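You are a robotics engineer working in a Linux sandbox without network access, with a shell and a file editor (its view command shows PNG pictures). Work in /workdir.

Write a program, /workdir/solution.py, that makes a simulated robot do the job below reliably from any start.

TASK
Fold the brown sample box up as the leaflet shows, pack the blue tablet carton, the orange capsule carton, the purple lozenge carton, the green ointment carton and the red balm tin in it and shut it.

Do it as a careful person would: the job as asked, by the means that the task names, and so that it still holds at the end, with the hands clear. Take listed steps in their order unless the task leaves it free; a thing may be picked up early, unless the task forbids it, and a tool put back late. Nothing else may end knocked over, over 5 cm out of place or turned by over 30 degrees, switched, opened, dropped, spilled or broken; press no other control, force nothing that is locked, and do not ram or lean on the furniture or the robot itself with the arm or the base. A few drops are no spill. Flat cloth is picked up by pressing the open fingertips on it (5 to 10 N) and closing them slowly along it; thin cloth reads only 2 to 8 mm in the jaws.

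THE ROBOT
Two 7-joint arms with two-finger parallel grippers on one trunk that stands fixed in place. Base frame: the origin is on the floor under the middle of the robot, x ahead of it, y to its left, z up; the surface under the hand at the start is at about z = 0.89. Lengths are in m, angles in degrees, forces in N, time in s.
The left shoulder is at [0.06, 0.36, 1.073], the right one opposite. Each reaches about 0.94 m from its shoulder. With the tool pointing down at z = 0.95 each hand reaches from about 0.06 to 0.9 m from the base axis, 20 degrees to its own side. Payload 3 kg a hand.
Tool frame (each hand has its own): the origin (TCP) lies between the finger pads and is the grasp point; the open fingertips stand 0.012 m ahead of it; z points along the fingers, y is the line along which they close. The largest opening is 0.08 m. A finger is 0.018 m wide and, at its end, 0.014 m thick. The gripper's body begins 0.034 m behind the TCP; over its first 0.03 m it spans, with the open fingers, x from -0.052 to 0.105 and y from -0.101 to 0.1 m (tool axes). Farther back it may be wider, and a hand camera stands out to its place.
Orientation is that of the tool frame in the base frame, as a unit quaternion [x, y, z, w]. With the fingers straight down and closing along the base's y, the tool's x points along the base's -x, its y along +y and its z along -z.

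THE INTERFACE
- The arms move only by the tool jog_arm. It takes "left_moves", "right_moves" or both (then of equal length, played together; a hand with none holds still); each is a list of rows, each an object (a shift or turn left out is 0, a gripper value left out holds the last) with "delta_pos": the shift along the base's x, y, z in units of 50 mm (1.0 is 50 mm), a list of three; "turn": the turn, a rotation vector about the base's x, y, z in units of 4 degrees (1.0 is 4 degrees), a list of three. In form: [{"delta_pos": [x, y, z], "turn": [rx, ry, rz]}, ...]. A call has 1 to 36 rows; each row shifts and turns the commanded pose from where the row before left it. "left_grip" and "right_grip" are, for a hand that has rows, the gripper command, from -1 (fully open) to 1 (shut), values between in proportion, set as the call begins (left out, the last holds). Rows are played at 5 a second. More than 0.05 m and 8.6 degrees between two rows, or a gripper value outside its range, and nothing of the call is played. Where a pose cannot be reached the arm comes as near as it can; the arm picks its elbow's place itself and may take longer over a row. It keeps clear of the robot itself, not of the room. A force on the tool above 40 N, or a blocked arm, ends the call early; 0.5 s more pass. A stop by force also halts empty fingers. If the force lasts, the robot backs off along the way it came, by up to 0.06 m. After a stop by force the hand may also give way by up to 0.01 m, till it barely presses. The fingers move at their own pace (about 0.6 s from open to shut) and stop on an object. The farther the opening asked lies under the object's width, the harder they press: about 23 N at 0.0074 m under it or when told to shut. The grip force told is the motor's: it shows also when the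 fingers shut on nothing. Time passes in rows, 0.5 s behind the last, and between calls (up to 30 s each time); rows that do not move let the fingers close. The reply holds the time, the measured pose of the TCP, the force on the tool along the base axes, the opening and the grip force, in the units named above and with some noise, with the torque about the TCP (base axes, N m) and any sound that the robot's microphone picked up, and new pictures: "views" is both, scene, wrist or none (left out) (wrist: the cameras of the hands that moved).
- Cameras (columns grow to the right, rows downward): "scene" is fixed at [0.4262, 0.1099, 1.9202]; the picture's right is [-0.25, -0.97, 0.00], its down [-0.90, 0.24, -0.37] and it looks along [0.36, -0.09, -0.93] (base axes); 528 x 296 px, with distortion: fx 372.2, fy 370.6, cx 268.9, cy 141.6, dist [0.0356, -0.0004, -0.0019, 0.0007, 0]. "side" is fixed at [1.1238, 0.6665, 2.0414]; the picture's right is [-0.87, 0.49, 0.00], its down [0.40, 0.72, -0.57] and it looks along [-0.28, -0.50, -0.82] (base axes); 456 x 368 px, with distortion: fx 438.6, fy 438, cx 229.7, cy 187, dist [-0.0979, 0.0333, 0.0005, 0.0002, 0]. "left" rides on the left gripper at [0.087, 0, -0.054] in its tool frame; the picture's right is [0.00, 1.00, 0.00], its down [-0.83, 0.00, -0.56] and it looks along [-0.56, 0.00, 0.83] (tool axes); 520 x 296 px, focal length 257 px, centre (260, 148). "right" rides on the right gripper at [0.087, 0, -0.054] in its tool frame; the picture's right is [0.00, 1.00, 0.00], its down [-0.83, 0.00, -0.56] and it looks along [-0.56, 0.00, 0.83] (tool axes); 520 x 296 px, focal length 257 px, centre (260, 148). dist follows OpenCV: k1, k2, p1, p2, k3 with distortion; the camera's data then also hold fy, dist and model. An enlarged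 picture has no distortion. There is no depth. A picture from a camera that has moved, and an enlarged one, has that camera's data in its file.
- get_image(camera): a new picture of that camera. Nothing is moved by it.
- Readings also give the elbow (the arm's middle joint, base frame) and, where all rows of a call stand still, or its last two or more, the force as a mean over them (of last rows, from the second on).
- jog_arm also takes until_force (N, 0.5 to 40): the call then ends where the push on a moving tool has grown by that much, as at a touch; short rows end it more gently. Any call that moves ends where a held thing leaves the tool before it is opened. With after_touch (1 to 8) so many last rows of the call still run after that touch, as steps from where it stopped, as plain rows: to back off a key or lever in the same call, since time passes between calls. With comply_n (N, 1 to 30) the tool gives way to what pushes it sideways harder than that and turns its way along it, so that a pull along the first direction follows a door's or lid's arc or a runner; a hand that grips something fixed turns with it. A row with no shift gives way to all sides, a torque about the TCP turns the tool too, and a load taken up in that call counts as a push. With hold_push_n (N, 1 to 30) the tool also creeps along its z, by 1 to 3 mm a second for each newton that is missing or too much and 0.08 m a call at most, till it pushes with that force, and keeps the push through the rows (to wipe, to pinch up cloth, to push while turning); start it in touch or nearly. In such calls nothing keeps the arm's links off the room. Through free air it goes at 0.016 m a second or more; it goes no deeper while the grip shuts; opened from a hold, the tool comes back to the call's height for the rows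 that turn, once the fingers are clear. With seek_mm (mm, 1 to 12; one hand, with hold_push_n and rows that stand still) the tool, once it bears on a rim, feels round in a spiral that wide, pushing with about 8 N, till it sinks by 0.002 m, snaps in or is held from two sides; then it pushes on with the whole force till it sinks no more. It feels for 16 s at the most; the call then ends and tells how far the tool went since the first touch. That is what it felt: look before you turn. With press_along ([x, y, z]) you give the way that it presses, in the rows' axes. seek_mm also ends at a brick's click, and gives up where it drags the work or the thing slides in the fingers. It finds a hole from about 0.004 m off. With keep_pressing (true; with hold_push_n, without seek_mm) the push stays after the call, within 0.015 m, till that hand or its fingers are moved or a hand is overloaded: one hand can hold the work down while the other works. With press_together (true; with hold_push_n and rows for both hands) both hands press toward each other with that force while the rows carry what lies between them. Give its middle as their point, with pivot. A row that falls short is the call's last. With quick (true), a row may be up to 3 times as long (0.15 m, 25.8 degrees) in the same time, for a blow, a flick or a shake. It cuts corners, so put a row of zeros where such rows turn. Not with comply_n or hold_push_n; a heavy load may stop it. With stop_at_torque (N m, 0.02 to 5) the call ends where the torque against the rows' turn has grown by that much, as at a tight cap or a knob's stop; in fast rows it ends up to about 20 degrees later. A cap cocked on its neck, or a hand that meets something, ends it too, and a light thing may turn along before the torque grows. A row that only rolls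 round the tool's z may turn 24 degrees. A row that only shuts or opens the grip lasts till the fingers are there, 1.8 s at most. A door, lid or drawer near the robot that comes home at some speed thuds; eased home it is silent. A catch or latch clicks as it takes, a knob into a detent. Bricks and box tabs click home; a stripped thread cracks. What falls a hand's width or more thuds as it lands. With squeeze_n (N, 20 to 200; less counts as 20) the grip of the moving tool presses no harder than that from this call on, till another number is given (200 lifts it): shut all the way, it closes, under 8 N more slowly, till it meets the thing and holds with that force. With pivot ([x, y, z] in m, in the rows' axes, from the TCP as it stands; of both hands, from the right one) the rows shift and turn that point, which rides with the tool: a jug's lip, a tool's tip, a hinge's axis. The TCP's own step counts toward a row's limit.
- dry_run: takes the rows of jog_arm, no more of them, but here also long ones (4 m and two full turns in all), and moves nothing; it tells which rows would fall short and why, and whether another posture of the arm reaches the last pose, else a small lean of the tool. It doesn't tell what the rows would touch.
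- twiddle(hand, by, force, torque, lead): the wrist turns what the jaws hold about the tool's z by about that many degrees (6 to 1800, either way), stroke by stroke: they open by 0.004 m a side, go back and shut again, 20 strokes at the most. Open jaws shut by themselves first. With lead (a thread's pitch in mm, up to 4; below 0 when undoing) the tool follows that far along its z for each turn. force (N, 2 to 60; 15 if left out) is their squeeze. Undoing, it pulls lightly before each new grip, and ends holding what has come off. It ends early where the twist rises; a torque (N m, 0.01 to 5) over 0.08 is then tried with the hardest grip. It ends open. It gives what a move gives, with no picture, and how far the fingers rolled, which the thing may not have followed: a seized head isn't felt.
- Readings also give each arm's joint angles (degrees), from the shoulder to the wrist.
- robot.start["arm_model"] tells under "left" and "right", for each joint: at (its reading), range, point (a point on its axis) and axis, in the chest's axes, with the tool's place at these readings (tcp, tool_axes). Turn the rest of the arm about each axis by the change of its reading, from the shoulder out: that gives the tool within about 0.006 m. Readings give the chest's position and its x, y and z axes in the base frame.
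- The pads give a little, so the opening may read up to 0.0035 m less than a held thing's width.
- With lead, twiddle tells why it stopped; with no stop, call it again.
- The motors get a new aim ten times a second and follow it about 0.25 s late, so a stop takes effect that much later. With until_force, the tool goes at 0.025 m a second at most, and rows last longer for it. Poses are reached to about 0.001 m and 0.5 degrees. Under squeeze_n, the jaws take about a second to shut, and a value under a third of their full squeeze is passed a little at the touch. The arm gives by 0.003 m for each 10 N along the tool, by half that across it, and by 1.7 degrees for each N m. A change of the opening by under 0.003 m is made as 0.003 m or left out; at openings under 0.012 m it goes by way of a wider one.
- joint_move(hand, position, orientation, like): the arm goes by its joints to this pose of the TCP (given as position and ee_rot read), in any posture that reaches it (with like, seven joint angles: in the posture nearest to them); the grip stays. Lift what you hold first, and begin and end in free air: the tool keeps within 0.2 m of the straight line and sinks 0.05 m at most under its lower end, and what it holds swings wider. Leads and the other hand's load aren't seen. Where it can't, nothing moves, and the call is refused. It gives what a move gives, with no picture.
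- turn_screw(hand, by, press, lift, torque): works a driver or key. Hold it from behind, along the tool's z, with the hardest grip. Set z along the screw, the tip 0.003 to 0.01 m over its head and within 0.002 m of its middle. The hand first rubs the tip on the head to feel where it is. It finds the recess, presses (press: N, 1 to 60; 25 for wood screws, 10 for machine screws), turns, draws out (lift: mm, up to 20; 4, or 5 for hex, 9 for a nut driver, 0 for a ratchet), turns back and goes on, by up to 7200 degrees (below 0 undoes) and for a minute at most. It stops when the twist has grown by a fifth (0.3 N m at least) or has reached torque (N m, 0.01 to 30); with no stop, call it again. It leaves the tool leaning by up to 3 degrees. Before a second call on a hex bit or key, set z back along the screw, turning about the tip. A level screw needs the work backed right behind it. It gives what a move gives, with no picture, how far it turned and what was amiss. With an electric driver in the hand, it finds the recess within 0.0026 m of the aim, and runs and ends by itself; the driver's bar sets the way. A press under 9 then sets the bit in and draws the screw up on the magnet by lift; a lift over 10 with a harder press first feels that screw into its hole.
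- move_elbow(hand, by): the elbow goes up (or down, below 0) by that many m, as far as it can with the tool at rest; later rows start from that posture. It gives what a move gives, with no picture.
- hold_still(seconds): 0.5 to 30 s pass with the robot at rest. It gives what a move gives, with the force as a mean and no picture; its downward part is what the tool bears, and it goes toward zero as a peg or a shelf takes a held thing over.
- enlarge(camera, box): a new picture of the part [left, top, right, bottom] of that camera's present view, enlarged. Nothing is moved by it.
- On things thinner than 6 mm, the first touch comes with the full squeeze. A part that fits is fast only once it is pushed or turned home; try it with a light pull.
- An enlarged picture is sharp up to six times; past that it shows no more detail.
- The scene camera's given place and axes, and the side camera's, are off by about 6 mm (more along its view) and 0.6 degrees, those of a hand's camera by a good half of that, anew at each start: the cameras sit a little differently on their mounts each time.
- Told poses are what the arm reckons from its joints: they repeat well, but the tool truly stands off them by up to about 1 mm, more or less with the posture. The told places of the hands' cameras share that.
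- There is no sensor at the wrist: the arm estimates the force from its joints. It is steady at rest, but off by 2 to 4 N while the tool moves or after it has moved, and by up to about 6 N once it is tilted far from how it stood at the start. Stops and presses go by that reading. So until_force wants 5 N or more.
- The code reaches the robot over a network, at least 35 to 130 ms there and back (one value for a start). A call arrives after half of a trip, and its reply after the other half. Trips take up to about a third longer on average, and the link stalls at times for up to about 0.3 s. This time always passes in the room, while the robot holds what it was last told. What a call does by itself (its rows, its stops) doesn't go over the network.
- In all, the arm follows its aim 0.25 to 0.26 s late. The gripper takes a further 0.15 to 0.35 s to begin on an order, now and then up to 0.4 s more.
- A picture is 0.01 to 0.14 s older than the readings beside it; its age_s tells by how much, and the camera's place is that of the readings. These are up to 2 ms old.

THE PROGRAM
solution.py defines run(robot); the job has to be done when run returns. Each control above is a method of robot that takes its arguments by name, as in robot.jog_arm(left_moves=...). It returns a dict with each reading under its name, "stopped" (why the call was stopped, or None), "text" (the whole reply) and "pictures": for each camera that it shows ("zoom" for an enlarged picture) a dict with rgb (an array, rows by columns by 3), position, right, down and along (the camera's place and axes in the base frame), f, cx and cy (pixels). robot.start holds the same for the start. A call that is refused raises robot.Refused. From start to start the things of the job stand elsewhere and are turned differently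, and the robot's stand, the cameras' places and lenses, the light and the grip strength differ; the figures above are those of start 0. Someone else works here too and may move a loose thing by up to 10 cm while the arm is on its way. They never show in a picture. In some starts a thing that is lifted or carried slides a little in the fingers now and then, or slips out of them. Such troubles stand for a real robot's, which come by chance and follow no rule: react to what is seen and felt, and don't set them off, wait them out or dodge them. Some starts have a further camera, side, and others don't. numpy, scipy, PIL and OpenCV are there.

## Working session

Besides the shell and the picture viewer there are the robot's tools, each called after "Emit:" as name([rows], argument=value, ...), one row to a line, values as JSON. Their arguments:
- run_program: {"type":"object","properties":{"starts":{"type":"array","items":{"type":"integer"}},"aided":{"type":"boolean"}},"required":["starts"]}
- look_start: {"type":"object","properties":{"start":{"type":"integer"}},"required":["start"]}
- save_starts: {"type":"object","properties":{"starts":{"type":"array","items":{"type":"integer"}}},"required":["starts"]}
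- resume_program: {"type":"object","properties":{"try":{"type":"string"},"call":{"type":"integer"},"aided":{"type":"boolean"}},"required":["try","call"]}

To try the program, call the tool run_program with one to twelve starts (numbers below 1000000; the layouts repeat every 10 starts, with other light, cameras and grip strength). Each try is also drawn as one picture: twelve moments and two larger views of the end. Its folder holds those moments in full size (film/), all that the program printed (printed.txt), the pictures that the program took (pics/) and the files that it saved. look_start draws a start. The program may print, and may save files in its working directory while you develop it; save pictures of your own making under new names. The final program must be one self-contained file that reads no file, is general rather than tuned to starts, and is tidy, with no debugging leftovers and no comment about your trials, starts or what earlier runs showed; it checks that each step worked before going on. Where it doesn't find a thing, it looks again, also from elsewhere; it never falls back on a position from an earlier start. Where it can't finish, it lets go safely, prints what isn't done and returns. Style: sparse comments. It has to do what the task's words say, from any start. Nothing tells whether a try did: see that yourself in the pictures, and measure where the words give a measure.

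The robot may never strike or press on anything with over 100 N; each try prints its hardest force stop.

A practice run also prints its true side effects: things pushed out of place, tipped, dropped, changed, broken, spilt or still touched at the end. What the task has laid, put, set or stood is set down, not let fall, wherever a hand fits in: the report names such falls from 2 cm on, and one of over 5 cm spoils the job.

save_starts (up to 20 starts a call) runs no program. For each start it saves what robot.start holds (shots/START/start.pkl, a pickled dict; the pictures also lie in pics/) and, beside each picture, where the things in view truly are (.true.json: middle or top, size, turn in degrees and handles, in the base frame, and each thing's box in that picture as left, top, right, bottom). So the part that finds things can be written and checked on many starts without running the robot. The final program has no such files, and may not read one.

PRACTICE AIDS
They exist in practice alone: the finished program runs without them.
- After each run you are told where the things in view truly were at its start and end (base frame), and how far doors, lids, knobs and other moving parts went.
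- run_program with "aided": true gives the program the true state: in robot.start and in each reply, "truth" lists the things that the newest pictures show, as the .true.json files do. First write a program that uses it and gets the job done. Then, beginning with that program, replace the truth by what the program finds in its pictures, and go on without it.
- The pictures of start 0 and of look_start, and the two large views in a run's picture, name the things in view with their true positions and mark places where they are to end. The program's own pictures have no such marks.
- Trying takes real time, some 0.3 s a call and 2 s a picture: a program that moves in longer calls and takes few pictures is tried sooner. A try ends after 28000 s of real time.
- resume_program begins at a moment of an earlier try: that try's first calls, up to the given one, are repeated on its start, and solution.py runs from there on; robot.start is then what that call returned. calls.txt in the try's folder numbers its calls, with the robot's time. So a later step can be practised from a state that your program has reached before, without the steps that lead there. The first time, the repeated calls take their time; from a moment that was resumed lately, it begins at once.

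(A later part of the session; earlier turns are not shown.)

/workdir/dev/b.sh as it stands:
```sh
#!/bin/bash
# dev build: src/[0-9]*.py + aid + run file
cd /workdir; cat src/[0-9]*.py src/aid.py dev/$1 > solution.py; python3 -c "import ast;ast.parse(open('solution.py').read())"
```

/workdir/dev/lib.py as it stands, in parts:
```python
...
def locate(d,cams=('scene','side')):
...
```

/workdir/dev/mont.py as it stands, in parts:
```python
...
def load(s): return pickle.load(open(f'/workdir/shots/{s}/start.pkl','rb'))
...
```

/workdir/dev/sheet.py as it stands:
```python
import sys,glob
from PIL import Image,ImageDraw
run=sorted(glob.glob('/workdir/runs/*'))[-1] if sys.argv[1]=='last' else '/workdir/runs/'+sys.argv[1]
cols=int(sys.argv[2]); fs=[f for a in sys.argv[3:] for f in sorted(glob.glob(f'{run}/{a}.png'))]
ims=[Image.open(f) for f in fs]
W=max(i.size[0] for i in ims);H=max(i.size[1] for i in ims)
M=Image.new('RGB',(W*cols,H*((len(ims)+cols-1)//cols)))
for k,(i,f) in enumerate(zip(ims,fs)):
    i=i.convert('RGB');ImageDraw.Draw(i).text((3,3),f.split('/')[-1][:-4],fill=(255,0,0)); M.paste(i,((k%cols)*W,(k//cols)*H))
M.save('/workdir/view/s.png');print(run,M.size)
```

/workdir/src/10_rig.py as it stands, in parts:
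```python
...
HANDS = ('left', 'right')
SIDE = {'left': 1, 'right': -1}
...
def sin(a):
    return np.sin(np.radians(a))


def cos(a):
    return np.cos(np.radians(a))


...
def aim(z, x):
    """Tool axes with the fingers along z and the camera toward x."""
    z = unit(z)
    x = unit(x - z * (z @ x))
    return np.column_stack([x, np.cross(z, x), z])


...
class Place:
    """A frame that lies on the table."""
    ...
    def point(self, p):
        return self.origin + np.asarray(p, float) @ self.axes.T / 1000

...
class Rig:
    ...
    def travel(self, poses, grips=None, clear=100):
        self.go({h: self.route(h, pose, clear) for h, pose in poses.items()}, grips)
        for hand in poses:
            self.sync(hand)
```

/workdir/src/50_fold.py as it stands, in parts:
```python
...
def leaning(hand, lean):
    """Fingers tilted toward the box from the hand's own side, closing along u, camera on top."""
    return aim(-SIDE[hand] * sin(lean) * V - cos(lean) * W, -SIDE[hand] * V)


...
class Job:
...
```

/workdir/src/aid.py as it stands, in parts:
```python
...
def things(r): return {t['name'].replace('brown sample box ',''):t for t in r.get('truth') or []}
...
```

```bash
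cd /workdir && cut -c1-200 runs/037_start4/printed.txt | sed 's/Ns=.*Fs=[0-9.]*//' | head -75; ls runs/037_start4
```

```text
BOX [ 0.6206 -0.0823] -0.3 tilt 0  front=89.5 top=80.0 inner=99.0 lid=6.5 flap=53.0 Nw=94.2
ITEM blue tablet carton [0.614, -0.345, 0.903] -86.0 0 [  -5.1 -262.8   13. ]
  at blue tablet carton lean 0 hit 0 t=540 | R [  -5 -263   12] e[0 0 1] F[0 1 3] o62.2 g0 | L [-74 476 220] e[0 0 0] F[-1 -1  1] o0.0 g33 |  NBe=84.8 FBe=85.4 top=80.0 inner=99.0 back=
  grip t=542 | R [  -6 -263   12] e[-1  0  1] F[-2  0  3] o40.5 g26 | L [-74 476 220] e[0 0 0] F[-1  0  0] o0.0 g34 |  NBe=84.8 FBe=85.4 top=80.0 inner=99.0 back=40.0 flap=53.0 
  lift t=544 | R [  -6 -263   36] e[-1  0  0] F[ 0 -1  0] o40.5 g26 | L [-74 476 220] e[0 0 0] F[-1  1  0] o0.0 g33 |  NBe=84.8 FBe=85.4 top=80.0 inner=99.0 back=40.0 flap=53.0 
  low hit 0 t=552 | R [-42  29  15] e[0 0 1] F[1 1 0] o40.5 g26 | L [-74 476 220] e[0 0 0] F[-1 -1  0] o0.0 g34 |  NBe=84.8 FBe=85.4 top=80.0 inner=99.0 back=40.0 lid=6.5 Nw=94.2 
   ! jog_arm stopped in row 4 (right hand): the force on the tool changed by as much as was asked; the commanded pose now lies on the row's line, as far along as the tool got
  down t=554 | R [-42  29  11] e[0 0 0] F[1 1 1] o40.5 g26 | L [-74 476 220] e[0 0 0] F[-1 -1  0] o0.0 g33 |  NBe=84.8 FBe=85.4 top=80.0 inner=99.0 back=40.0 lid=6.5 Nw=94.2 
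  pushed hit 0 t=562 | R [-22  29   9] e[0 0 0] F[0 1 0] o0.0 g35 | L [-74 476 220] e[0 0 0] F[ 0 -1  0] o0.0 g33 |  NBe=84.8 FBe=85.4 top=80.0 inner=99.0 back=40.0 lid=6.5 Nw=94.2 
BOX [ 0.6207 -0.082 ] -0.5 tilt 0  NBe=84.8 front=89.5 top=80.0 inner=99.0 lid=6.5 flap=53.0 Nw=94.2
ITEM blue tablet carton [0.561, -0.053, 0.902] -90.0 0 [-59.9  28.5  12. ]
ITEM orange capsule carton [0.697, -0.339, 0.903] -86.0 0 [  78.6 -256.3   13. ]
  at orange capsule carton lean 0 hit 0 t=582 | R [  78 -256   11] e[0 0 0] F[0 0 1] o61.5 g0 | L [-76 475 220] e[0 0 0] F[ 0  0 -1] o0.0 g33 |  FBe=85.4 top=80.0 inner=99.0 back=40.0 f
  grip t=584 | R [  78 -256   10] e[ 0  0 -1] F[0 0 1] o40.7 g26 | L [-75 475 220] e[0 0 0] F[ 0  0 -1] o0.0 g34 |  FBe=85.4 top=80.0 inner=99.0 back=40.0 flap=53.0 
  lift t=586 | R [  78 -257   35] e[ 0  0 -1] F[ 0  0 -1] o40.7 g26 | L [-75 475 220] e[0 0 0] F[-1 -1  0] o0.0 g33 |  FBe=85.4 top=80.0 inner=99.0 back=40.0 flap=53.0 
  low hit 0 t=594 | R [41 29 13] e[-1  0 -1] F[-2 -1  0] o40.7 g26 | L [-76 475 220] e[0 0 0] F[-1  0  1] o0.0 g33 |  NBe=84.8 FBe=85.4 top=80.0 inner=99.0 back=40.0 lid=6.5 Fw=94.7 
   ! jog_arm stopped in row 5 (right hand): the force on the tool changed by as much as was asked; the commanded pose now lies on the row's line, as far along as the tool got
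  down t=596 | R [42 29 10] e[0 0 0] F[0 0 1] o40.7 g26 | L [-75 475 220] e[0 0 0] F[ 0 -1  1] o0.0 g33 |  NBe=84.8 FBe=85.4 top=80.0 inner=99.0 back=40.0 lid=6.5 Fw=94.7 
  pushed hit 0 t=604 | R [22 29  9] e[0 0 0] F[0 0 0] o0.0 g35 | L [-75 475 220] e[0 0 0] F[0 1 1] o0.0 g33 |  NBe=84.8 FBe=85.4 top=80.0 inner=99.0 back=40.0 lid=6.5 Fw=94.7 
BOX [ 0.6207 -0.082 ] -0.5 tilt 0  NBe=84.8 front=89.5 top=80.0 inner=99.0 lid=6.5 flap=53.0 Nw=94.2
ITEM orange capsule carton [0.681, -0.054, 0.902] -90.0 0 [60.1 28.5 12. ]
ITEM purple lozenge carton [0.937, 0.291, 0.903] -156.0 0 [313.1 375.7  13. ]
  at purple lozenge carton lean 20 hit 0 t=627 | L [293 367  13] e[0 0 0] F[-1  0  0] o58.4 g0 | R [ -68 -234  219] e[0 0 0] F[ 1 -1  1] o0.0 g35 |  front=89.5 top=80.0 inner=99.0 Fw=94
  grip t=629 | L [293 367  14] e[0 0 0] F[-1  1  0] o37.4 g21 | R [ -68 -234  219] e[0 0 0] F[ 1 -1  1] o0.0 g35 |  front=89.5 top=80.0 inner=99.0 Fw=94.7 
  lift t=630 | L [288 364  38] e[0 0 0] F[-1  2 -2] o37.4 g22 | R [ -68 -234  219] e[0 0 0] F[ 1 -1  0] o0.0 g35 | Ns=88.8 front=89.5 top=80.0 inner=99.0 flap=53.0 Fw=94.7 
   ! jog_arm stopped in row 5 (left hand): the force on the tool changed by as much as was asked; the commanded pose now lies on the row's line, as far along as the tool got
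  down t=636 | L [ 54 362  10] e[0 0 0] F[0 1 2] o37.4 g22 | R [ -68 -234  219] e[0 0 0] F[ 0 -1  0] o0.0 g35 | front=89.5 top=80.0 inner=99.0 lid=6.5 flap=53.0 Nw=94.2 Fw=94.7 
ITEM purple lozenge carton [0.699, 0.278, 0.899] -179.0 0 [ 75.2 360.7   9. ]
  at purple lozenge carton lean 0 hit 0 t=644 | L [ 54 360   7] e[0 0 0] F[-1  0  2] o58.4 g0 | R [ -68 -234  219] e[0 0 0] F[0 0 0] o0.0 g35 | front=89.5 top=80.0 back=40.0 lid=6.5 flap=53.0 Nw=94.2 
  grip t=646 | L [ 54 360   7] e[0 0 0] F[-1  0  2] o37.2 g23 | R [ -68 -234  219] e[0 0 0] F[0 0 0] o0.0 g35 | front=89.5 top=80.0 back=40.0 lid=6.5 flap=53.0 Nw=94.2 Fw=94.7 
  lift t=648 | L [ 53 360  32] e[0 0 0] F[-2  0 -3] o37.2 g22 | R [ -68 -234  219] e[0 0 0] F[0 0 0] o0.0 g35 | front=89.5 top=80.0 inner=99.0 lid=6.5 flap=53.0 Nw=94.2 Fw=94.7 
  low hit 0 t=658 | L [ 20 -21  14] e[0 0 0] F[-1  1  0] o37.2 g22 | R [ -68 -234  219] e[0 0 0] F[ 1 -1  1] o0.0 g35 | Fs=88.8 NBe=88.4 FBe=88.4 top=80.0 back=76.6 lid=9.6 flap=53.0 Nw=94.1 Fw=94.6 
  down t=659 | L [ 21 -21   7] e[1 0 1] F[0 1 2] o37.2 g22 | R [ -68 -234  219] e[0 0 0] F[ 1 -1  1] o0.0 g35 | Fs=88.8 NBe=88.4 FBe=88.4 top=80.0 back=76.0 lid=9.7 flap=53.0 Nw=94.1 Fw=94.6 
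  pushed hit 0 t=669 | L [ 20 -15   9] e[0 0 0] F[-1  1  0] o0.0 g31 | R [ -68 -234  219] e[0 0 0] F[1 0 1] o0.0 g34 | Fs=88.8 NBe=87.6 FBe=87.6 top=80.0 back=66.4 lid=9.6 flap=53.0 Nw=94.1 Fw=94.6 
BOX [ 0.584  -0.2644] -6.9 tilt 0  NBe=85.1 front=89.5 top=80.0 inner=99.0 back=44.0 lid=6.8 Nw=94.1
ITEM purple lozenge carton [0.641, -0.052, 0.899] -90.0 0 [ 31.1 217.7   9. ]
ITEM green ointment carton [0.971, 0.213, 0.904] -156.0 0 [327.  520.4  14. ]
  at green ointment carton lean 40 hit 0 t=692 | L [301 506  16] e[0 1 0] F[-2  1  0] o47.3 g0 | R [-27 -54 219] e[0 0 0] F[ 0 -2  2] o0.0 g35 |  NBe=85.1 front=89.5 top=80.0 inner=99.0
  grip t=694 | L [301 505  16] e[0 0 0] F[-1  1  0] o26.2 g22 | R [-27 -54 219] e[0 0 0] F[-1 -2  2] o0.0 g34 |  NBe=85.1 front=89.5 top=80.0 inner=99.0 lid=6.8 Nw=94.1 
  lift t=695 | L [293 501  41] e[0 1 1] F[-1  2  0] o26.2 g22 | R [-27 -54 219] e[0 0 0] F[ 0 -2  2] o0.0 g35 |  NBe=85.1 front=89.5 top=80.0 inner=99.0 lid=6.8 Nw=94.1 
   ! jog_arm stopped in row 5 (left hand): the force on the tool changed by as much as was asked; the commanded pose now lies on the row's line, as far along as the tool got
  down t=702 | L [ 20 551  12] e[0 0 0] F[-1  1  0] o26.2 g22 | R [-27 -54 219] e[0 0 0] F[1 0 2] o0.0 g35 |  NBe=85.1 front=89.5 top=80.0 inner=99.0 back=44.0 lid=6.8 Nw=94.1 
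ITEM green ointment carton [0.7, 0.28, 0.9] 180.0 0 [ 49.9 554.4  10. ]
  at green ointment carton lean 0 hit 0 t=711 | L [ 20 551   7] e[0 1 0] F[-1  0  1] o47.2 g0 | R [-27 -54 219] e[0 0 0] F[1 0 2] o0.0 g35 |  NBe=85.1 front=89.5 top=80.0 inner=99.0 bac
  grip t=713 | L [ 20 551   7] e[0 1 0] F[-1  0  1] o26.2 g22 | R [-27 -54 219] e[0 0 0] F[1 0 2] o0.0 g35 |  NBe=85.1 front=89.5 top=80.0 inner=99.0 back=44.0 lid=6.8 Nw=94.1 
  lift t=714 | L [ 20 551  32] e[0 0 0] F[ 1 -1 -2] o26.2 g22 | R [-27 -54 219] e[0 0 0] F[1 0 2] o0.0 g35 |  NBe=85.1 front=89.5 top=80.0 inner=99.0 back=44.0 lid=6.8 Nw=94.1 
  low hit 0 t=724 | L [-18  44  13] e[ 4 66 -1] F[-1  1  0] o26.2 g22 | R [-27 -54 219] e[0 0 0] F[1 0 1] o0.0 g35 |  NBe=89.2 FBe=89.2 back=85.0 lid=10.4 flap=52.9 Nw=94.1 Fw=94.5 
  down t=726 | L [-17  44   7] e[ 5 66  1] F[0 0 2] o26.2 g21 | R [-27 -54 219] e[0 0 0] F[1 0 1] o0.0 g35 |  NBe=89.1 FBe=89.1 back=84.7 lid=11.1 flap=52.9 Nw=94.1 Fw=94.5 
BOX [ 0.5699 -0.3532] 7.0 tilt 0 Ns=88.8 NBe=85.2 FBe=85.5 top=80.1 back=44.9 lid=6.8 flap=52.8 Nw=94.1 Fw=94.5
ITEM green ointment carton [0.58, -0.19, 0.9] -106.0 0 [ 29.8 160.8  10. ]
ITEM red balm tin [0.806, -0.419, 0.903] -59.0 0 [226.4 -93.9  13. ]
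  at red balm tin lean 0 hit 0 t=748 | R [227 -94  12] e[0 0 1] F[ 0 -1  0] o66.8 g0 | L [ 92 807 164] e[0 0 0] F[-1 -1 -1] o32.2 g0 |  FBe=85.5 top=80.1 inner=98.9 back=44.9 Fw=94.5 
  grip t=750 | R [227 -94  12] e[0 0 1] F[ 0 -1  0] o45.5 g22 | L [ 92 807 164] e[0 0 0] F[-1 -1 -1] o32.2 g0 |  FBe=85.5 top=80.1 inner=98.9 back=44.9 Fw=94.5 
  lift t=751 | R [227 -94  37] e[ 0 -1  1] F[0 0 0] o45.5 g22 | L [ 92 807 164] e[0 0 0] F[-1 -1 -1] o32.2 g0 | Fs=88.7 FBe=85.5 top=80.1 inner=98.9 back=44.9 lid=6.8 Fw=94.5 
  low hit 0 t=758 | R [ 38 -31  15] e[0 0 1] F[-1  0  0] o45.5 g22 | L [ 92 807 164] e[0 0 0] F[-2  0  0] o32.2 g0 |  NBe=85.2 FBe=85.5 front=89.5 top=80.1 inner=98.9 back=44.9 
   ! jog_arm stopped in row 4 (right hand): the force on the tool changed by as much as was asked; the commanded pose now lies on the row's line, as far along as the tool got
  down t=760 | R [ 38 -31  11] e[0 0 0] F[-1  0  1] o45.5 g22 | L [ 92 807 164] e[0 0 0] F[-2  0  0] o32.2 g0 |  NBe=85.2 FBe=85.5 front=89.5 top=80.1 inner=98.9 back=44.9 
BOX [ 0.5699 -0.3532] 7.0 tilt 0 Ns=88.8 NBe=85.2 FBe=85.5 top=80.1 back=44.9 lid=6.8 flap=52.8 Nw=94.1 Fw=94.5
ITEM red balm tin [0.611, -0.38, 0.902] -51.0 0 [ 37.5 -31.5  12. ]
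  150 t=794 | R [  0 -69  58] e[ 1 -3  9] F[ 1 -5 24] o49.4 g0 | L [ 1 49 68] e[1 1 1] F[1 3 1] o72.0 g0 | Fs=88.8 NFe=90.8 NBe=90.1 FBe=90.1 front=90.6 top=80.1 inner=98.9 back=90.5 lid=58.7 flap=52.
[0.1071 0.2362 1.    ]
  158 t=799 | R [   0 -105   96] e[0 1 0] F[ 0 -3  1] o49.6 g0 | L [ 1 43 60] e[1 0 1] F[0 1 2] o72.2 g0 | Fs=88.8 NFe=89.6 FBe=90.0 front=89.5 top=80.3 inner=98.7 back=90.5 lid=66.6 flap=52.8 Fw=94.5
[-0.1356 -1.7491  1.    ]
  flap 53 t=802 | R [  0 -87  87] e[0 0 0] F[ 0 -4  1] o49.6 g0 | L [ 1 43 60] e[1 0 0] F[-1  2  2] o72.1 g0 | Fs=88.8 NFe=89.6 FBe=89.9 front=89.5 top=80.3 inner=98.7 back=90.4 lid=66.6 flap=54.7 Fw=
[-0.1356 -1.7491  1.    ]
  flap 55 t=803 | R [  0 -83  84] e[0 0 0] F[-1 -6  1] o49.6 g0 | L [ 1 43 60] e[1 0 1] F[-1  2  3] o72.1 g0 | Fs=88.8 NFe=89.6 FBe=90.0 front=89.5 top=80.3 inner=98.7 back=90.5 lid=66.1 flap=63.5 Fw=
[-0.1356 -1.7491  1.    ]
  flap 65 t=804 | R [  1 -78  78] e[1 0 0] F[-1 -6  1] o49.6 g0 | L [ 1 43 59] e[1 0 0] F[-1  2  2] o72.1 g0 | Fs=88.8 NFe=89.6 FBe=89.6 front=89.5 top=80.3 inner=98.7 back=90.1 lid=67.3 flap=72.6 Fw=
[-0.1356 -1.7491  1.    ]
  flap 75 t=806 | R [  0 -73  73] e[0 0 0] F[ 1 -6  1] o49.6 g0 | L [ 1 43 59] e[1 0 0] F[-2  2  2] o72.2 g0 | Fs=88.8 NFe=89.6 FBe=89.5 front=89.5 top=80.3 inner=98.7 back=88.6 lid=69.6 flap=79.6 Fw=
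[-0.0143 -0.7564  1.    ]
  flap 85 t=808 | R [  0 -69  69] e[ 0 -1  0] F[ 1 -6  2] o49.6 g0 | L [ 1 44 59] e[1 1 0] F[-2  3  0] o72.4 g2 | Fs=88.8 NFe=89.6 FBe=89.4 front=89.5 top=80.3 inner=98.7 back=87.4 lid=71.4 flap=86.9 
[-0.0143 -0.7564  1.    ]
  flap 95 t=809 | R [  0 -64  67] e[ 0 -2  0] F[ 0 -7  1] o49.6 g0 | L [ 1 45 59] e[1 1 0] F[-2  5  0] o72.7 g2 | Fs=88.8 NFe=89.6 FBe=89.3 front=89.5 top=80.3 inner=98.7 back=86.5 lid=72.0 flap=96.6 
[-0.0143 -0.7564  1.    ]
after564.png
after605.png
after670.png
after729.png
after763.png
calls.txt
film
film.png
g.png
h.png
held543.png
held585.png
held630.png
held647.png
held695.png
held714.png
held750.png
hover536.png
hover578.png
hover622.png
hover641.png
hover688.png
hover707.png
hover744.png
over548.png
over590.png
over653.png
over721.png
over754.png
p.png
pics
printed.txt
q.png
s1.png
s2.png
s3.png
s4.png
s5.png
solution.py
```

View /workdir/runs/037_start4/film.png

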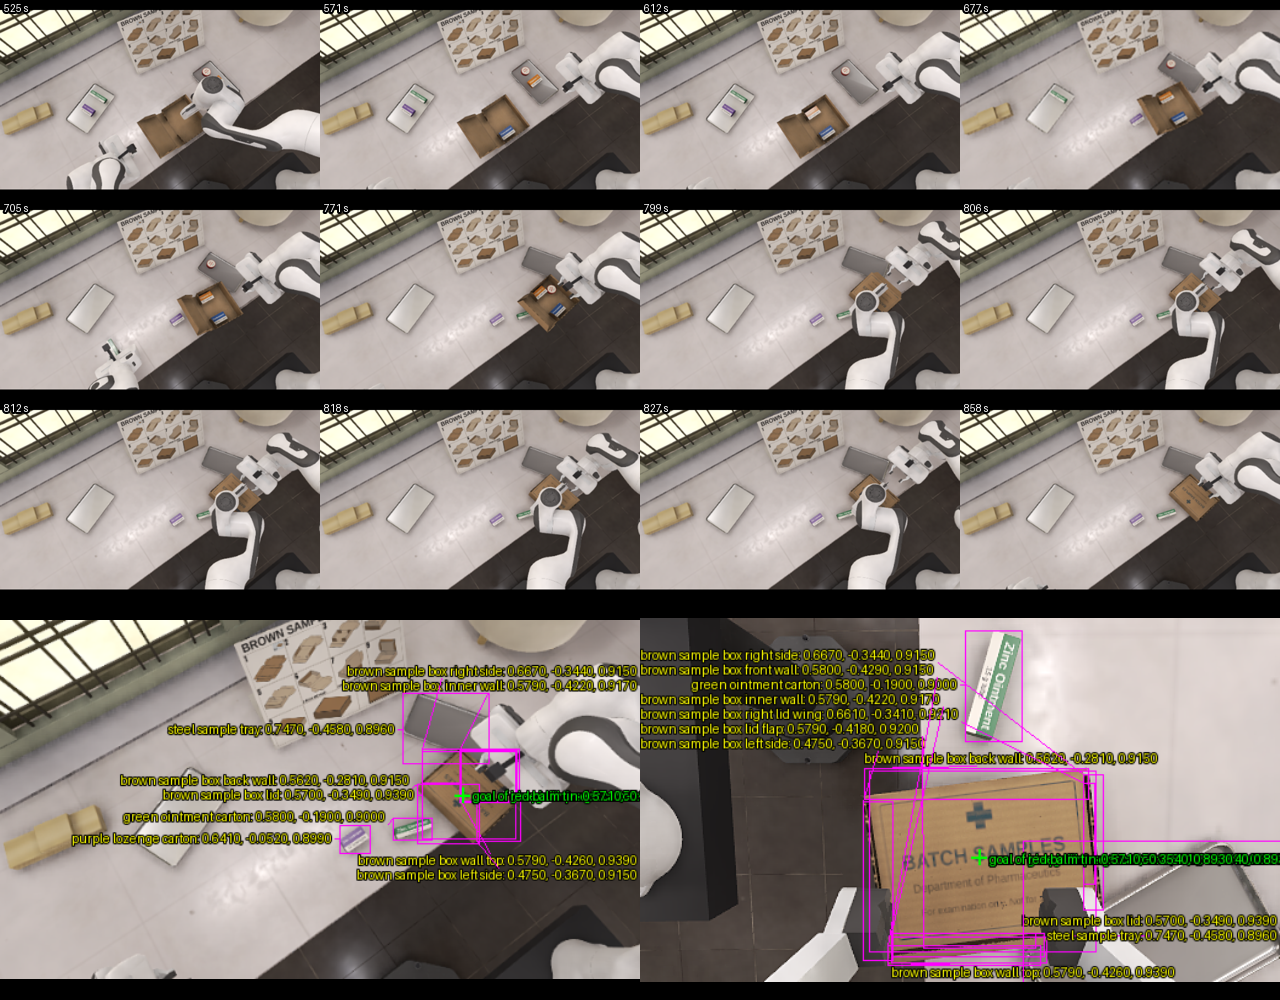

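```bash
cd /workdir && python3 dev/sheet.py last 3 hover536 held543 hover578 over548 after564 after605 hover622 held630 hover688 held695 hover744 held750
```

```text
/workdir/runs/037_start4 (1560, 1184)
```

View /workdir/view/s.png

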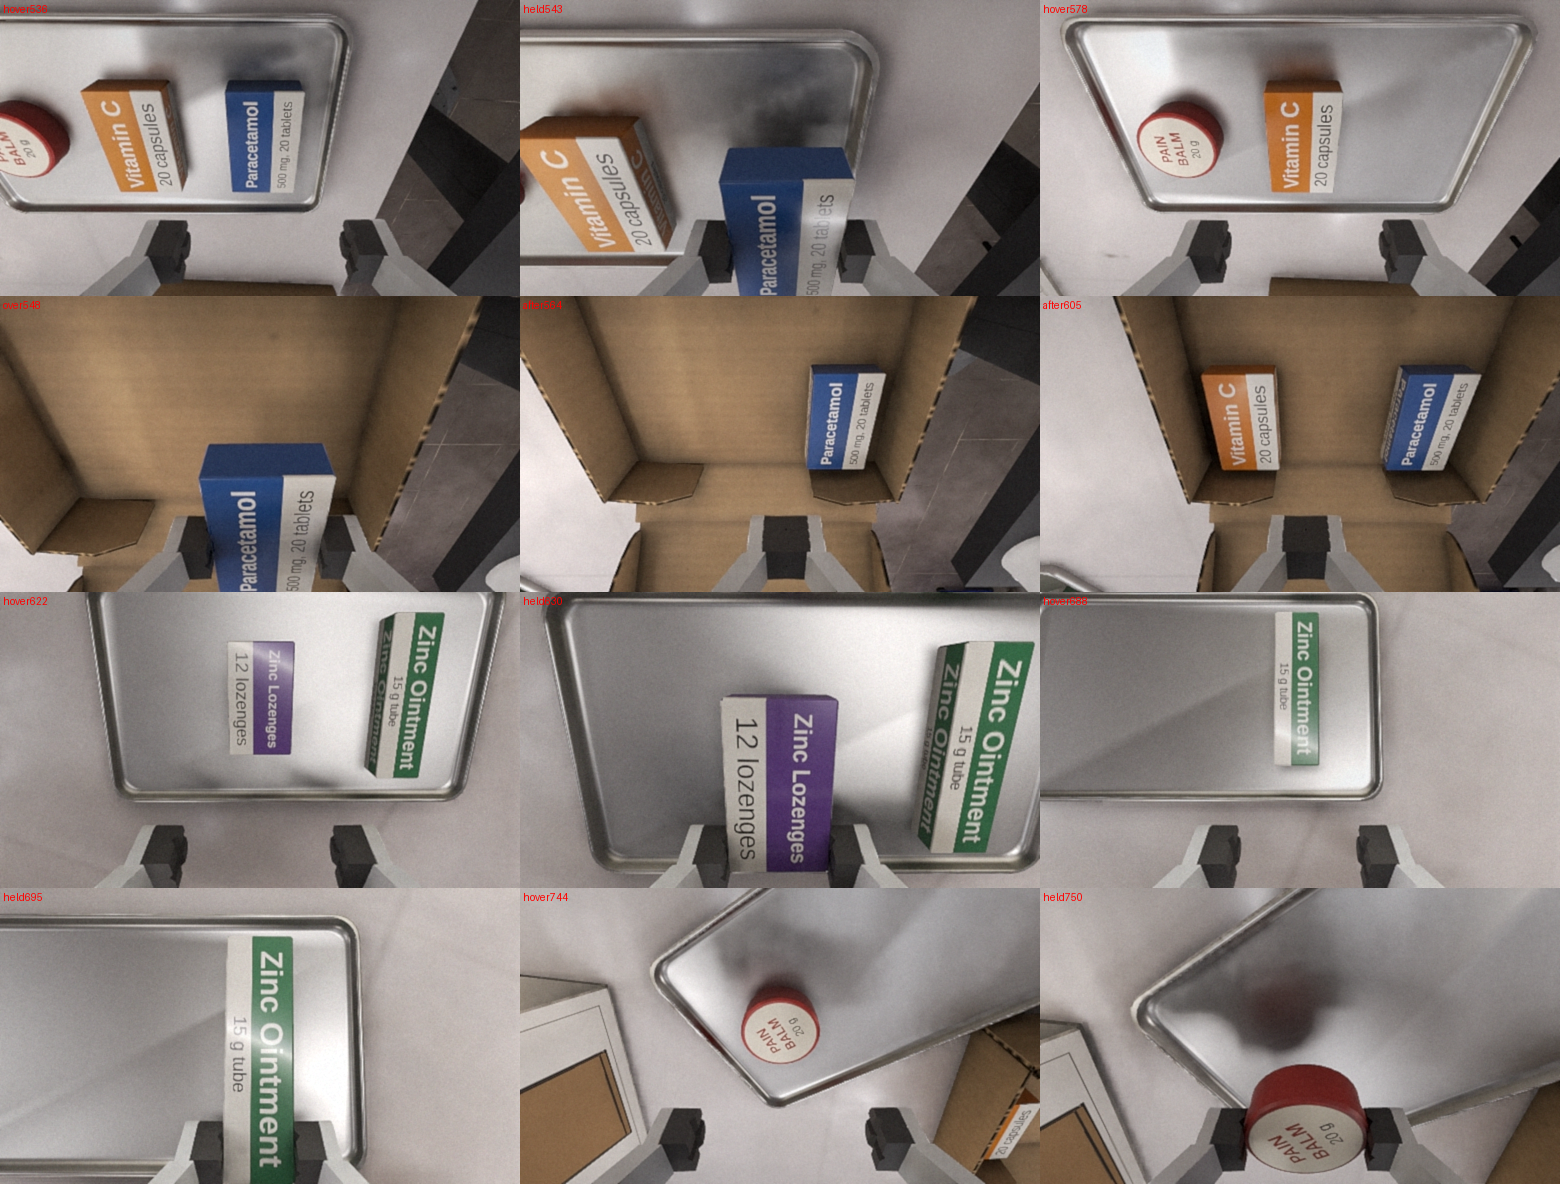

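```bash
cd /workdir && ls runs/037_start4/pics | head -40 | tr '\n' ' '; cat runs/037_start4/pics/$(ls runs/037_start4/pics | grep right.json | sed -n 3p) | head -c 1500; python3 - <<'EOF'
import json,glob,numpy as np,cv2
fs=sorted(glob.glob('/workdir/runs/037_start4/pics/*_right.json'))[1:8]
ims=[]
for f in fs:
    c=json.load(open(f)); im=cv2.imread(f[:-4]+'png')
    c=c.get('camera',c) if isinstance(c.get('camera'),dict) else c
    a=np.radians(-86); R=np.array([[np.cos(a),-np.sin(a)],[np.sin(a),np.cos(a)]])
    P=np.array([[*(R@[x*.036,y*.021]+[0.689,-0.34]),0.913] for x,y in ((1,1),(1,-1),(-1,-1),(-1,1))])-c['position']
    z=P@c['along']; p=np.c_[c['cx']+c['f']*(P@c['right'])/z,c['cy']+c['f']*(P@c['down'])/z]
    cv2.polylines(im,[p.round().astype(np.int32)],True,(0,255,0),1); cv2.putText(im,f[-14:-5],(5,15),0,0.5,(0,0,255)); ims.append(im)
cv2.imwrite('/workdir/view/s.png',np.vstack([np.hstack(ims[:3]),np.hstack(ims[3:6])]))
EOF
```

```text
387_scene.json 387_scene.png 388_side.json 388_side.png 389_left.json 389_left.png 390_right.json 390_right.png 391_scene.json 391_scene.png 392_side.json 392_side.png 393_right.json 393_right.png 395_right.json 395_right.png 398_right.json 398_right.png 400_right.json 400_right.png 402_right.json 402_right.png 403_right.json 403_right.png 405_right.json 405_right.png 407_right.json 407_right.png 409_right.json 409_right.png 415_right.json 415_right.png 417_right.json 417_right.png 419_scene.json 419_scene.png 420_side.json 420_side.png 421_left.json 421_left.png {"position": [0.6218, -0.4302, 1.0366], "right": [-0.9974, -0.072, 0.0039], "down": [-0.0577, 0.8289, 0.5564], "along": [-0.0432, 0.5547, -0.8309], "f": 257.1, "cx": 260.0, "cy": 148.0, "age_s": 0.122}
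```

View /workdir/view/s.png

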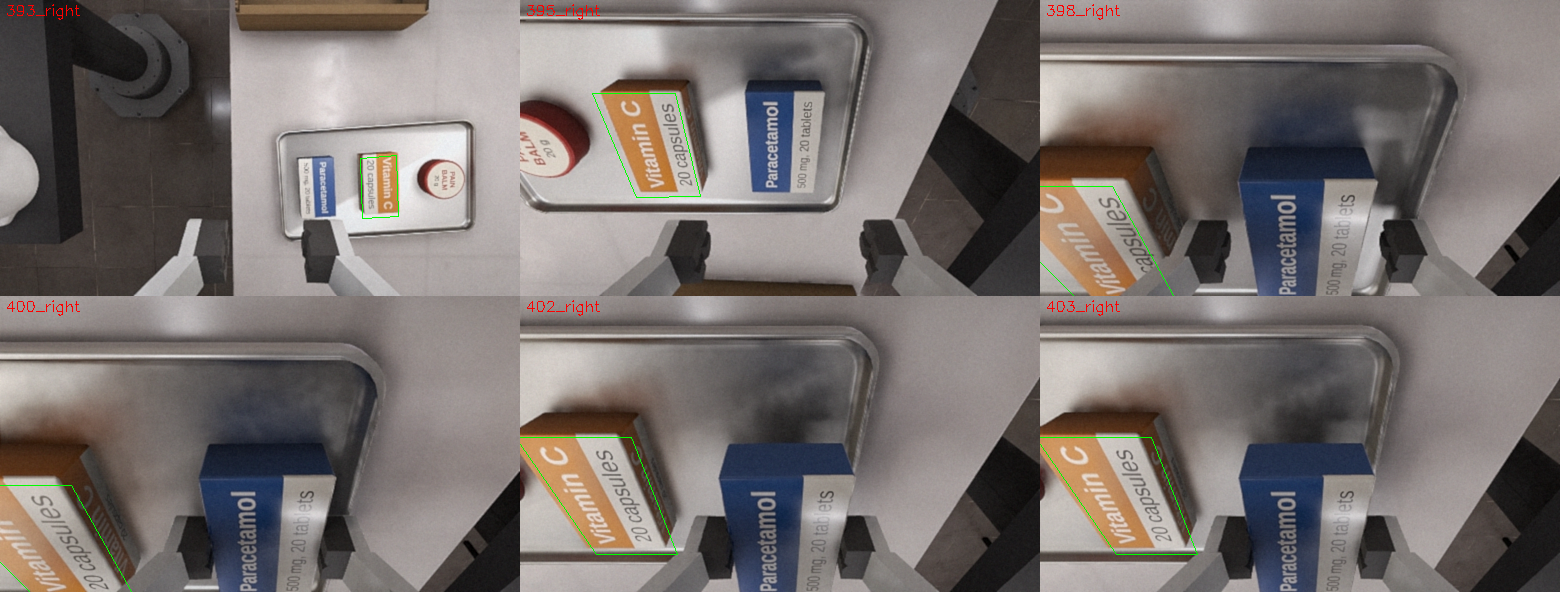

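```bash
cd /workdir
cat > dev/r2.py <<'EOF'
def run(robot):
    j=Job(robot); rig=j.rig
    T={}
    for c in ('scene','left','right'): T.update(things(robot.get_image(camera=c)))
    b=T['brown sample box']; box=j.box=Place(*b['centre'][:2],0)
    def lookpose(h,lean,dist,w,x=None):
        R=leaning(h,lean) if x is None else aim(-W,x)
        return box.point(np.array([0,62+SIDE[h]*dist,w])),R
    rig.travel({h:lookpose(h,0,250,200,SIDE[h]*V) for h in HANDS},{h:80 for h in HANDS},clear=200)
    for h in HANDS: robot.get_image(camera=h)
    rig.travel({h:lookpose(h,0,170,170,-U) for h in HANDS},clear=200)
    for h in HANDS: robot.get_image(camera=h)
    rig.travel({h:lookpose(h,58,260,230) for h in HANDS},clear=200)
    j.locate()
    import pickle; pickle.dump(j.T,open('truth.pkl','wb'))
    if abs(b['yaw'])<2:
        rig.travel({'right':(np.array([0.55,-0.4,1.15]),aim(-W,-U))},clear=200)
        for v in (190,-30):
            rig.travel({'left':(box.point([0,v,230]),leaning('left',34))},clear=200)
            robot.get_image(camera='left')
            for x in (100,260):
                for y in (20,110,200): robot.enlarge(camera='left',box=[x,y,x+160,y+91])
EOF
dev/b.sh r2.py
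```

```text
(no output)
```

Emit:
run_program(starts=[10,11,12,13,14,15,16,17,18,19], aided=true)

```text
start 10: the program ran to its end; ended at 13 s after 14 calls; force stops 0; side effects: none; picture: runs/038_start10/film.png
truly, at the start (base frame, m): brown sample box middle [0.694, -0.035, 0.891], turned 12.0 degrees; blue tablet carton middle [0.653, -0.338, 0.903], turned -91.0 degrees; brown sample box inside top [0.693, -0.033, 0.893], turned 12.0 degrees; orange capsule carton middle [0.728, -0.34, 0.903], turned -91.0 degrees; purple lozenge carton middle [0.944, 0.302, 0.903], turned -166.0 degrees; green ointment carton middle [0.965, 0.219, 0.904], turned -166.0 degrees; red balm tin middle [0.803, -0.341, 0.903], turned -91.0 degrees; brown sample box lid flap middle [0.635, 0.237, 0.891], turned to 0.0 degrees (shut 90.0, open 0.0); brown sample box lid middle [0.654, 0.151, 0.891], turned to -0.0 degrees (shut 90.0, open 0.0); brown sample box left lid wing middle [0.546, 0.131, 0.891], turned to 0.0 degrees (shut 90.0, open 0.0); brown sample box back wall middle [0.673, 0.06, 0.891], turned to -0.0 degrees (shut 90.0, open 0.0); brown sample box right lid wing middle [0.76, 0.177, 0.891], turned to 0.0 degrees (shut 90.0, open 0.0); brown sample box left back ear middle [0.556, 0.035, 0.891], turned to 0.0 degrees (shut 90.0, open 0.0); brown sample box right back ear middle [0.79, 0.085, 0.891], turned to 0.0 degrees (shut 90.0, open 0.0); brown sample box left side middle [0.576, -0.06, 0.891], turned to 0.0 degrees (shut 90.0, open 0.0); brown sample box left front ear middle [0.597, -0.158, 0.891], turned to -0.0 degrees (shut 90.0, open 0.0)
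truly, at the end (base frame, m): brown sample box middle [0.694, -0.035, 0.891], turned 12.0 degrees; blue tablet carton middle [0.653, -0.338, 0.903], turned -91.0 degrees; brown sample box inside top [0.693, -0.033, 0.893], turned 12.0 degrees; orange capsule carton middle [0.728, -0.34, 0.903], turned -91.0 degrees; purple lozenge carton middle [0.944, 0.302, 0.903], turned -166.0 degrees; green ointment carton middle [0.965, 0.219, 0.904], turned -166.0 degrees; red balm tin middle [0.803, -0.341, 0.903], turned -91.0 degrees; brown sample box inner wall middle [0.725, -0.183, 0.891], turned to -0.0 degrees (shut 90.0, open 0.0); brown sample box lid flap middle [0.635, 0.237, 0.891], turned to 0.0 degrees (shut 90.0, open 0.0); brown sample box wall top middle [0.72, -0.157, 0.891], turned to -0.0 degrees (shut 90.0, open 0.0); brown sample box front wall middle [0.714, -0.131, 0.891], turned to -0.0 degrees (shut 90.0, open 0.0); steel sample tray middle [0.728, -0.34, 0.896], turned -91.0 degrees; brown sample box left front ear middle [0.597, -0.158, 0.891], turned to -0.0 degrees (shut 90.0, open 0.0); brown sample box right lid wing middle [0.76, 0.177, 0.891], turned to 0.0 degrees (shut 90.0, open 0.0); brown sample box lid middle [0.654, 0.151, 0.891], turned to -0.0 degrees (shut 90.0, open 0.0); brown sample box right front ear middle [0.832, -0.108, 0.891], turned to -0.0 degrees (shut 90.0, open 0.0)
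truly, parts that move: brown sample box lid flap turns from 90 (shut) to 0 (open) degrees: 0 at the start, 0 to 0 on the way, 0 at the end; brown sample box lid turns from 90 (shut) to 0 (open) degrees: -0 at the start, -0 to -0 on the way, -0 at the end; brown sample box left lid wing turns from 90 (shut) to 0 (open) degrees: 0 at the start, 0 to 0 on the way, 0 at the end; brown sample box back wall turns from 90 (shut) to 0 (open) degrees: -0 at the start, -0 to -0 on the way, -0 at the end; brown sample box right lid wing turns from 90 (shut) to 0 (open) degrees: 0 at the start, 0 to 0 on the way, 0 at the end; brown sample box left back ear turns from 90 (shut) to 0 (open) degrees: 0 at the start, 0 to 0 on the way, 0 at the end; brown sample box right back ear turns from 90 (shut) to 0 (open) degrees: 0 at the start, 0 to 0 on the way, 0 at the end; brown sample box left side turns from 90 (shut) to 0 (open) degrees: 0 at the start, 0 to 0 on the way, 0 at the end
BOX [ 0.694  -0.0354] 11.8 tilt 0

start 11: the program ran to its end; ended at 13 s after 14 calls; force stops 0; side effects: none; picture: runs/038_start11/film.png
truly, at the start (base frame, m): brown sample box middle [0.668, 0.011, 0.891], turned 13.0 degrees; blue tablet carton middle [0.707, -0.325, 0.903], turned -88.0 degrees; brown sample box inside top [0.668, 0.013, 0.893], turned 13.0 degrees; orange capsule carton middle [0.782, -0.322, 0.903], turned -88.0 degrees; purple lozenge carton middle [0.915, 0.278, 0.903], turned -165.0 degrees; green ointment carton middle [0.937, 0.196, 0.904], turned -165.0 degrees; red balm tin middle [0.857, -0.319, 0.903], turned -88.0 degrees; brown sample box left front ear middle [0.574, -0.113, 0.891], turned to -0.0 degrees (shut 90.0, open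 0.0); brown sample box left lid wing middle [0.518, 0.175, 0.891], turned to 0.0 degrees (shut 90.0, open 0.0); brown sample box lid middle [0.626, 0.197, 0.891], turned to -0.0 degrees (shut 90.0, open 0.0); brown sample box inner wall middle [0.702, -0.136, 0.891], turned to -0.0 degrees (shut 90.0, open 0.0); brown sample box lid flap middle [0.606, 0.283, 0.891], turned to 0.0 degrees (shut 90.0, open 0.0); brown sample box wall top middle [0.696, -0.11, 0.891], turned to -0.0 degrees (shut 90.0, open 0.0); brown sample box left back ear middle [0.53, 0.079, 0.891], turned to 0.0 degrees (shut 90.0, open 0.0); brown sample box front wall middle [0.69, -0.084, 0.891], turned to -0.0 degrees (shut 90.0, open 0.0); brown sample box left side middle [0.551, -0.016, 0.891], turned to 0.0 degrees (shut 90.0, open 0.0)
truly, at the end (base frame, m): brown sample box middle [0.668, 0.011, 0.891], turned 13.0 degrees; blue tablet carton middle [0.707, -0.325, 0.903], turned -88.0 degrees; brown sample box inside top [0.668, 0.013, 0.893], turned 13.0 degrees; orange capsule carton middle [0.782, -0.322, 0.903], turned -88.0 degrees; purple lozenge carton middle [0.915, 0.278, 0.903], turned -165.0 degrees; green ointment carton middle [0.937, 0.196, 0.904], turned -165.0 degrees; red balm tin middle [0.857, -0.319, 0.903], turned -88.0 degrees; brown sample box inner wall middle [0.702, -0.136, 0.891], turned to -0.0 degrees (shut 90.0, open 0.0); brown sample box lid flap middle [0.606, 0.283, 0.891], turned to 0.0 degrees (shut 90.0, open 0.0); brown sample box wall top middle [0.696, -0.11, 0.891], turned to -0.0 degrees (shut 90.0, open 0.0); brown sample box front wall middle [0.69, -0.084, 0.891], turned to -0.0 degrees (shut 90.0, open 0.0); brown sample box left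 front ear middle [0.574, -0.113, 0.891], turned to -0.0 degrees (shut 90.0, open 0.0); brown sample box right lid wing middle [0.732, 0.224, 0.891], turned to 0.0 degrees (shut 90.0, open 0.0); brown sample box lid middle [0.626, 0.197, 0.891], turned to -0.0 degrees (shut 90.0, open 0.0); steel sample tray middle [0.782, -0.322, 0.896], turned -88.0 degrees; brown sample box right front ear middle [0.808, -0.059, 0.891], turned to -0.0 degrees (shut 90.0, open 0.0)
truly, parts that move: brown sample box left front ear turns from 90 (shut) to 0 (open) degrees: -0 at the start, -0 to -0 on the way, -0 at the end; brown sample box left lid wing turns from 90 (shut) to 0 (open) degrees: 0 at the start, 0 to 0 on the way, 0 at the end; brown sample box lid turns from 90 (shut) to 0 (open) degrees: -0 at the start, -0 to -0 on the way, -0 at the end; brown sample box inner wall turns from 90 (shut) to 0 (open) degrees: -0 at the start, -0 to -0 on the way, -0 at the end; brown sample box lid flap turns from 90 (shut) to 0 (open) degrees: 0 at the start, 0 to 0 on the way, 0 at the end; brown sample box wall top turns from 90 (shut) to 0 (open) degrees: -0 at the start, -0 to -0 on the way, -0 at the end; brown sample box left back ear turns from 90 (shut) to 0 (open) degrees: 0 at the start, 0 to 0 on the way, 0 at the end; brown sample box front wall turns from 90 (shut) to 0 (open) degrees: -0 at the start, -0 to -0 on the way, -0 at the end
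BOX [0.668  0.0109] 13.3 tilt 0

start 12: the program ran to its end; ended at 14 s after 14 calls; force stops 0; side effects: none; picture: runs/038_start12/film.png
truly, at the start (base frame, m): brown sample box middle [0.689, -0.02, 0.891], turned 12.0 degrees; blue tablet carton middle [0.602, -0.33, 0.903], turned -80.0 degrees; brown sample box inside top [0.689, -0.019, 0.893], turned 12.0 degrees; orange capsule carton middle [0.676, -0.317, 0.903], turned -80.0 degrees; purple lozenge carton middle [0.91, 0.277, 0.903], turned -166.0 degrees; green ointment carton middle [0.931, 0.194, 0.904], turned -166.0 degrees; red balm tin middle [0.75, -0.305, 0.903], turned -80.0 degrees; brown sample box left front ear middle [0.592, -0.142, 0.891], turned to -0.0 degrees (shut 90.0, open 0.0); steel sample tray middle [0.676, -0.317, 0.896], turned -80.0 degrees; brown sample box inner wall middle [0.719, -0.168, 0.891], turned to -0.0 degrees (shut 90.0, open 0.0); brown sample box wall top middle [0.714, -0.142, 0.891], turned to -0.0 degrees (shut 90.0, open 0.0); brown sample box left side middle [0.571, -0.044, 0.891], turned to 0.0 degrees (shut 90.0, open 0.0); brown sample box front wall middle [0.709, -0.116, 0.891], turned to -0.0 degrees (shut 90.0, open 0.0); brown sample box left back ear middle [0.552, 0.051, 0.891], turned to 0.0 degrees (shut 90.0, open 0.0); brown sample box right front ear middle [0.827, -0.094, 0.891], turned to -0.0 degrees (shut 90.0, open 0.0)
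truly, at the end (base frame, m): brown sample box middle [0.689, -0.02, 0.891], turned 12.0 degrees; blue tablet carton middle [0.602, -0.33, 0.903], turned -80.0 degrees; brown sample box inside top [0.689, -0.019, 0.893], turned 12.0 degrees; orange capsule carton middle [0.676, -0.317, 0.903], turned -80.0 degrees; purple lozenge carton middle [0.91, 0.277, 0.903], turned -166.0 degrees; green ointment carton middle [0.931, 0.194, 0.904], turned -166.0 degrees; red balm tin middle [0.75, -0.305, 0.903], turned -80.0 degrees; brown sample box inner wall middle [0.719, -0.168, 0.891], turned to -0.0 degrees (shut 90.0, open 0.0); brown sample box lid flap middle [0.633, 0.252, 0.891], turned to 0.0 degrees (shut 90.0, open 0.0); brown sample box wall top middle [0.714, -0.142, 0.891], turned to -0.0 degrees (shut 90.0, open 0.0); steel sample tray middle [0.676, -0.317, 0.896], turned -80.0 degrees; brown sample box front wall middle [0.709, -0.116, 0.891], turned to -0.0 degrees (shut 90.0, open 0.0); brown sample box left front ear middle [0.592, -0.142, 0.891], turned to -0.0 degrees (shut 90.0, open 0.0); brown sample box right lid wing middle [0.758, 0.191, 0.891], turned to 0.0 degrees (shut 90.0, open 0.0); brown sample box lid middle [0.651, 0.166, 0.891], turned to -0.0 degrees (shut 90.0, open 0.0); brown sample box right front ear middle [0.827, -0.094, 0.891], turned to -0.0 degrees (shut 90.0, open 0.0)
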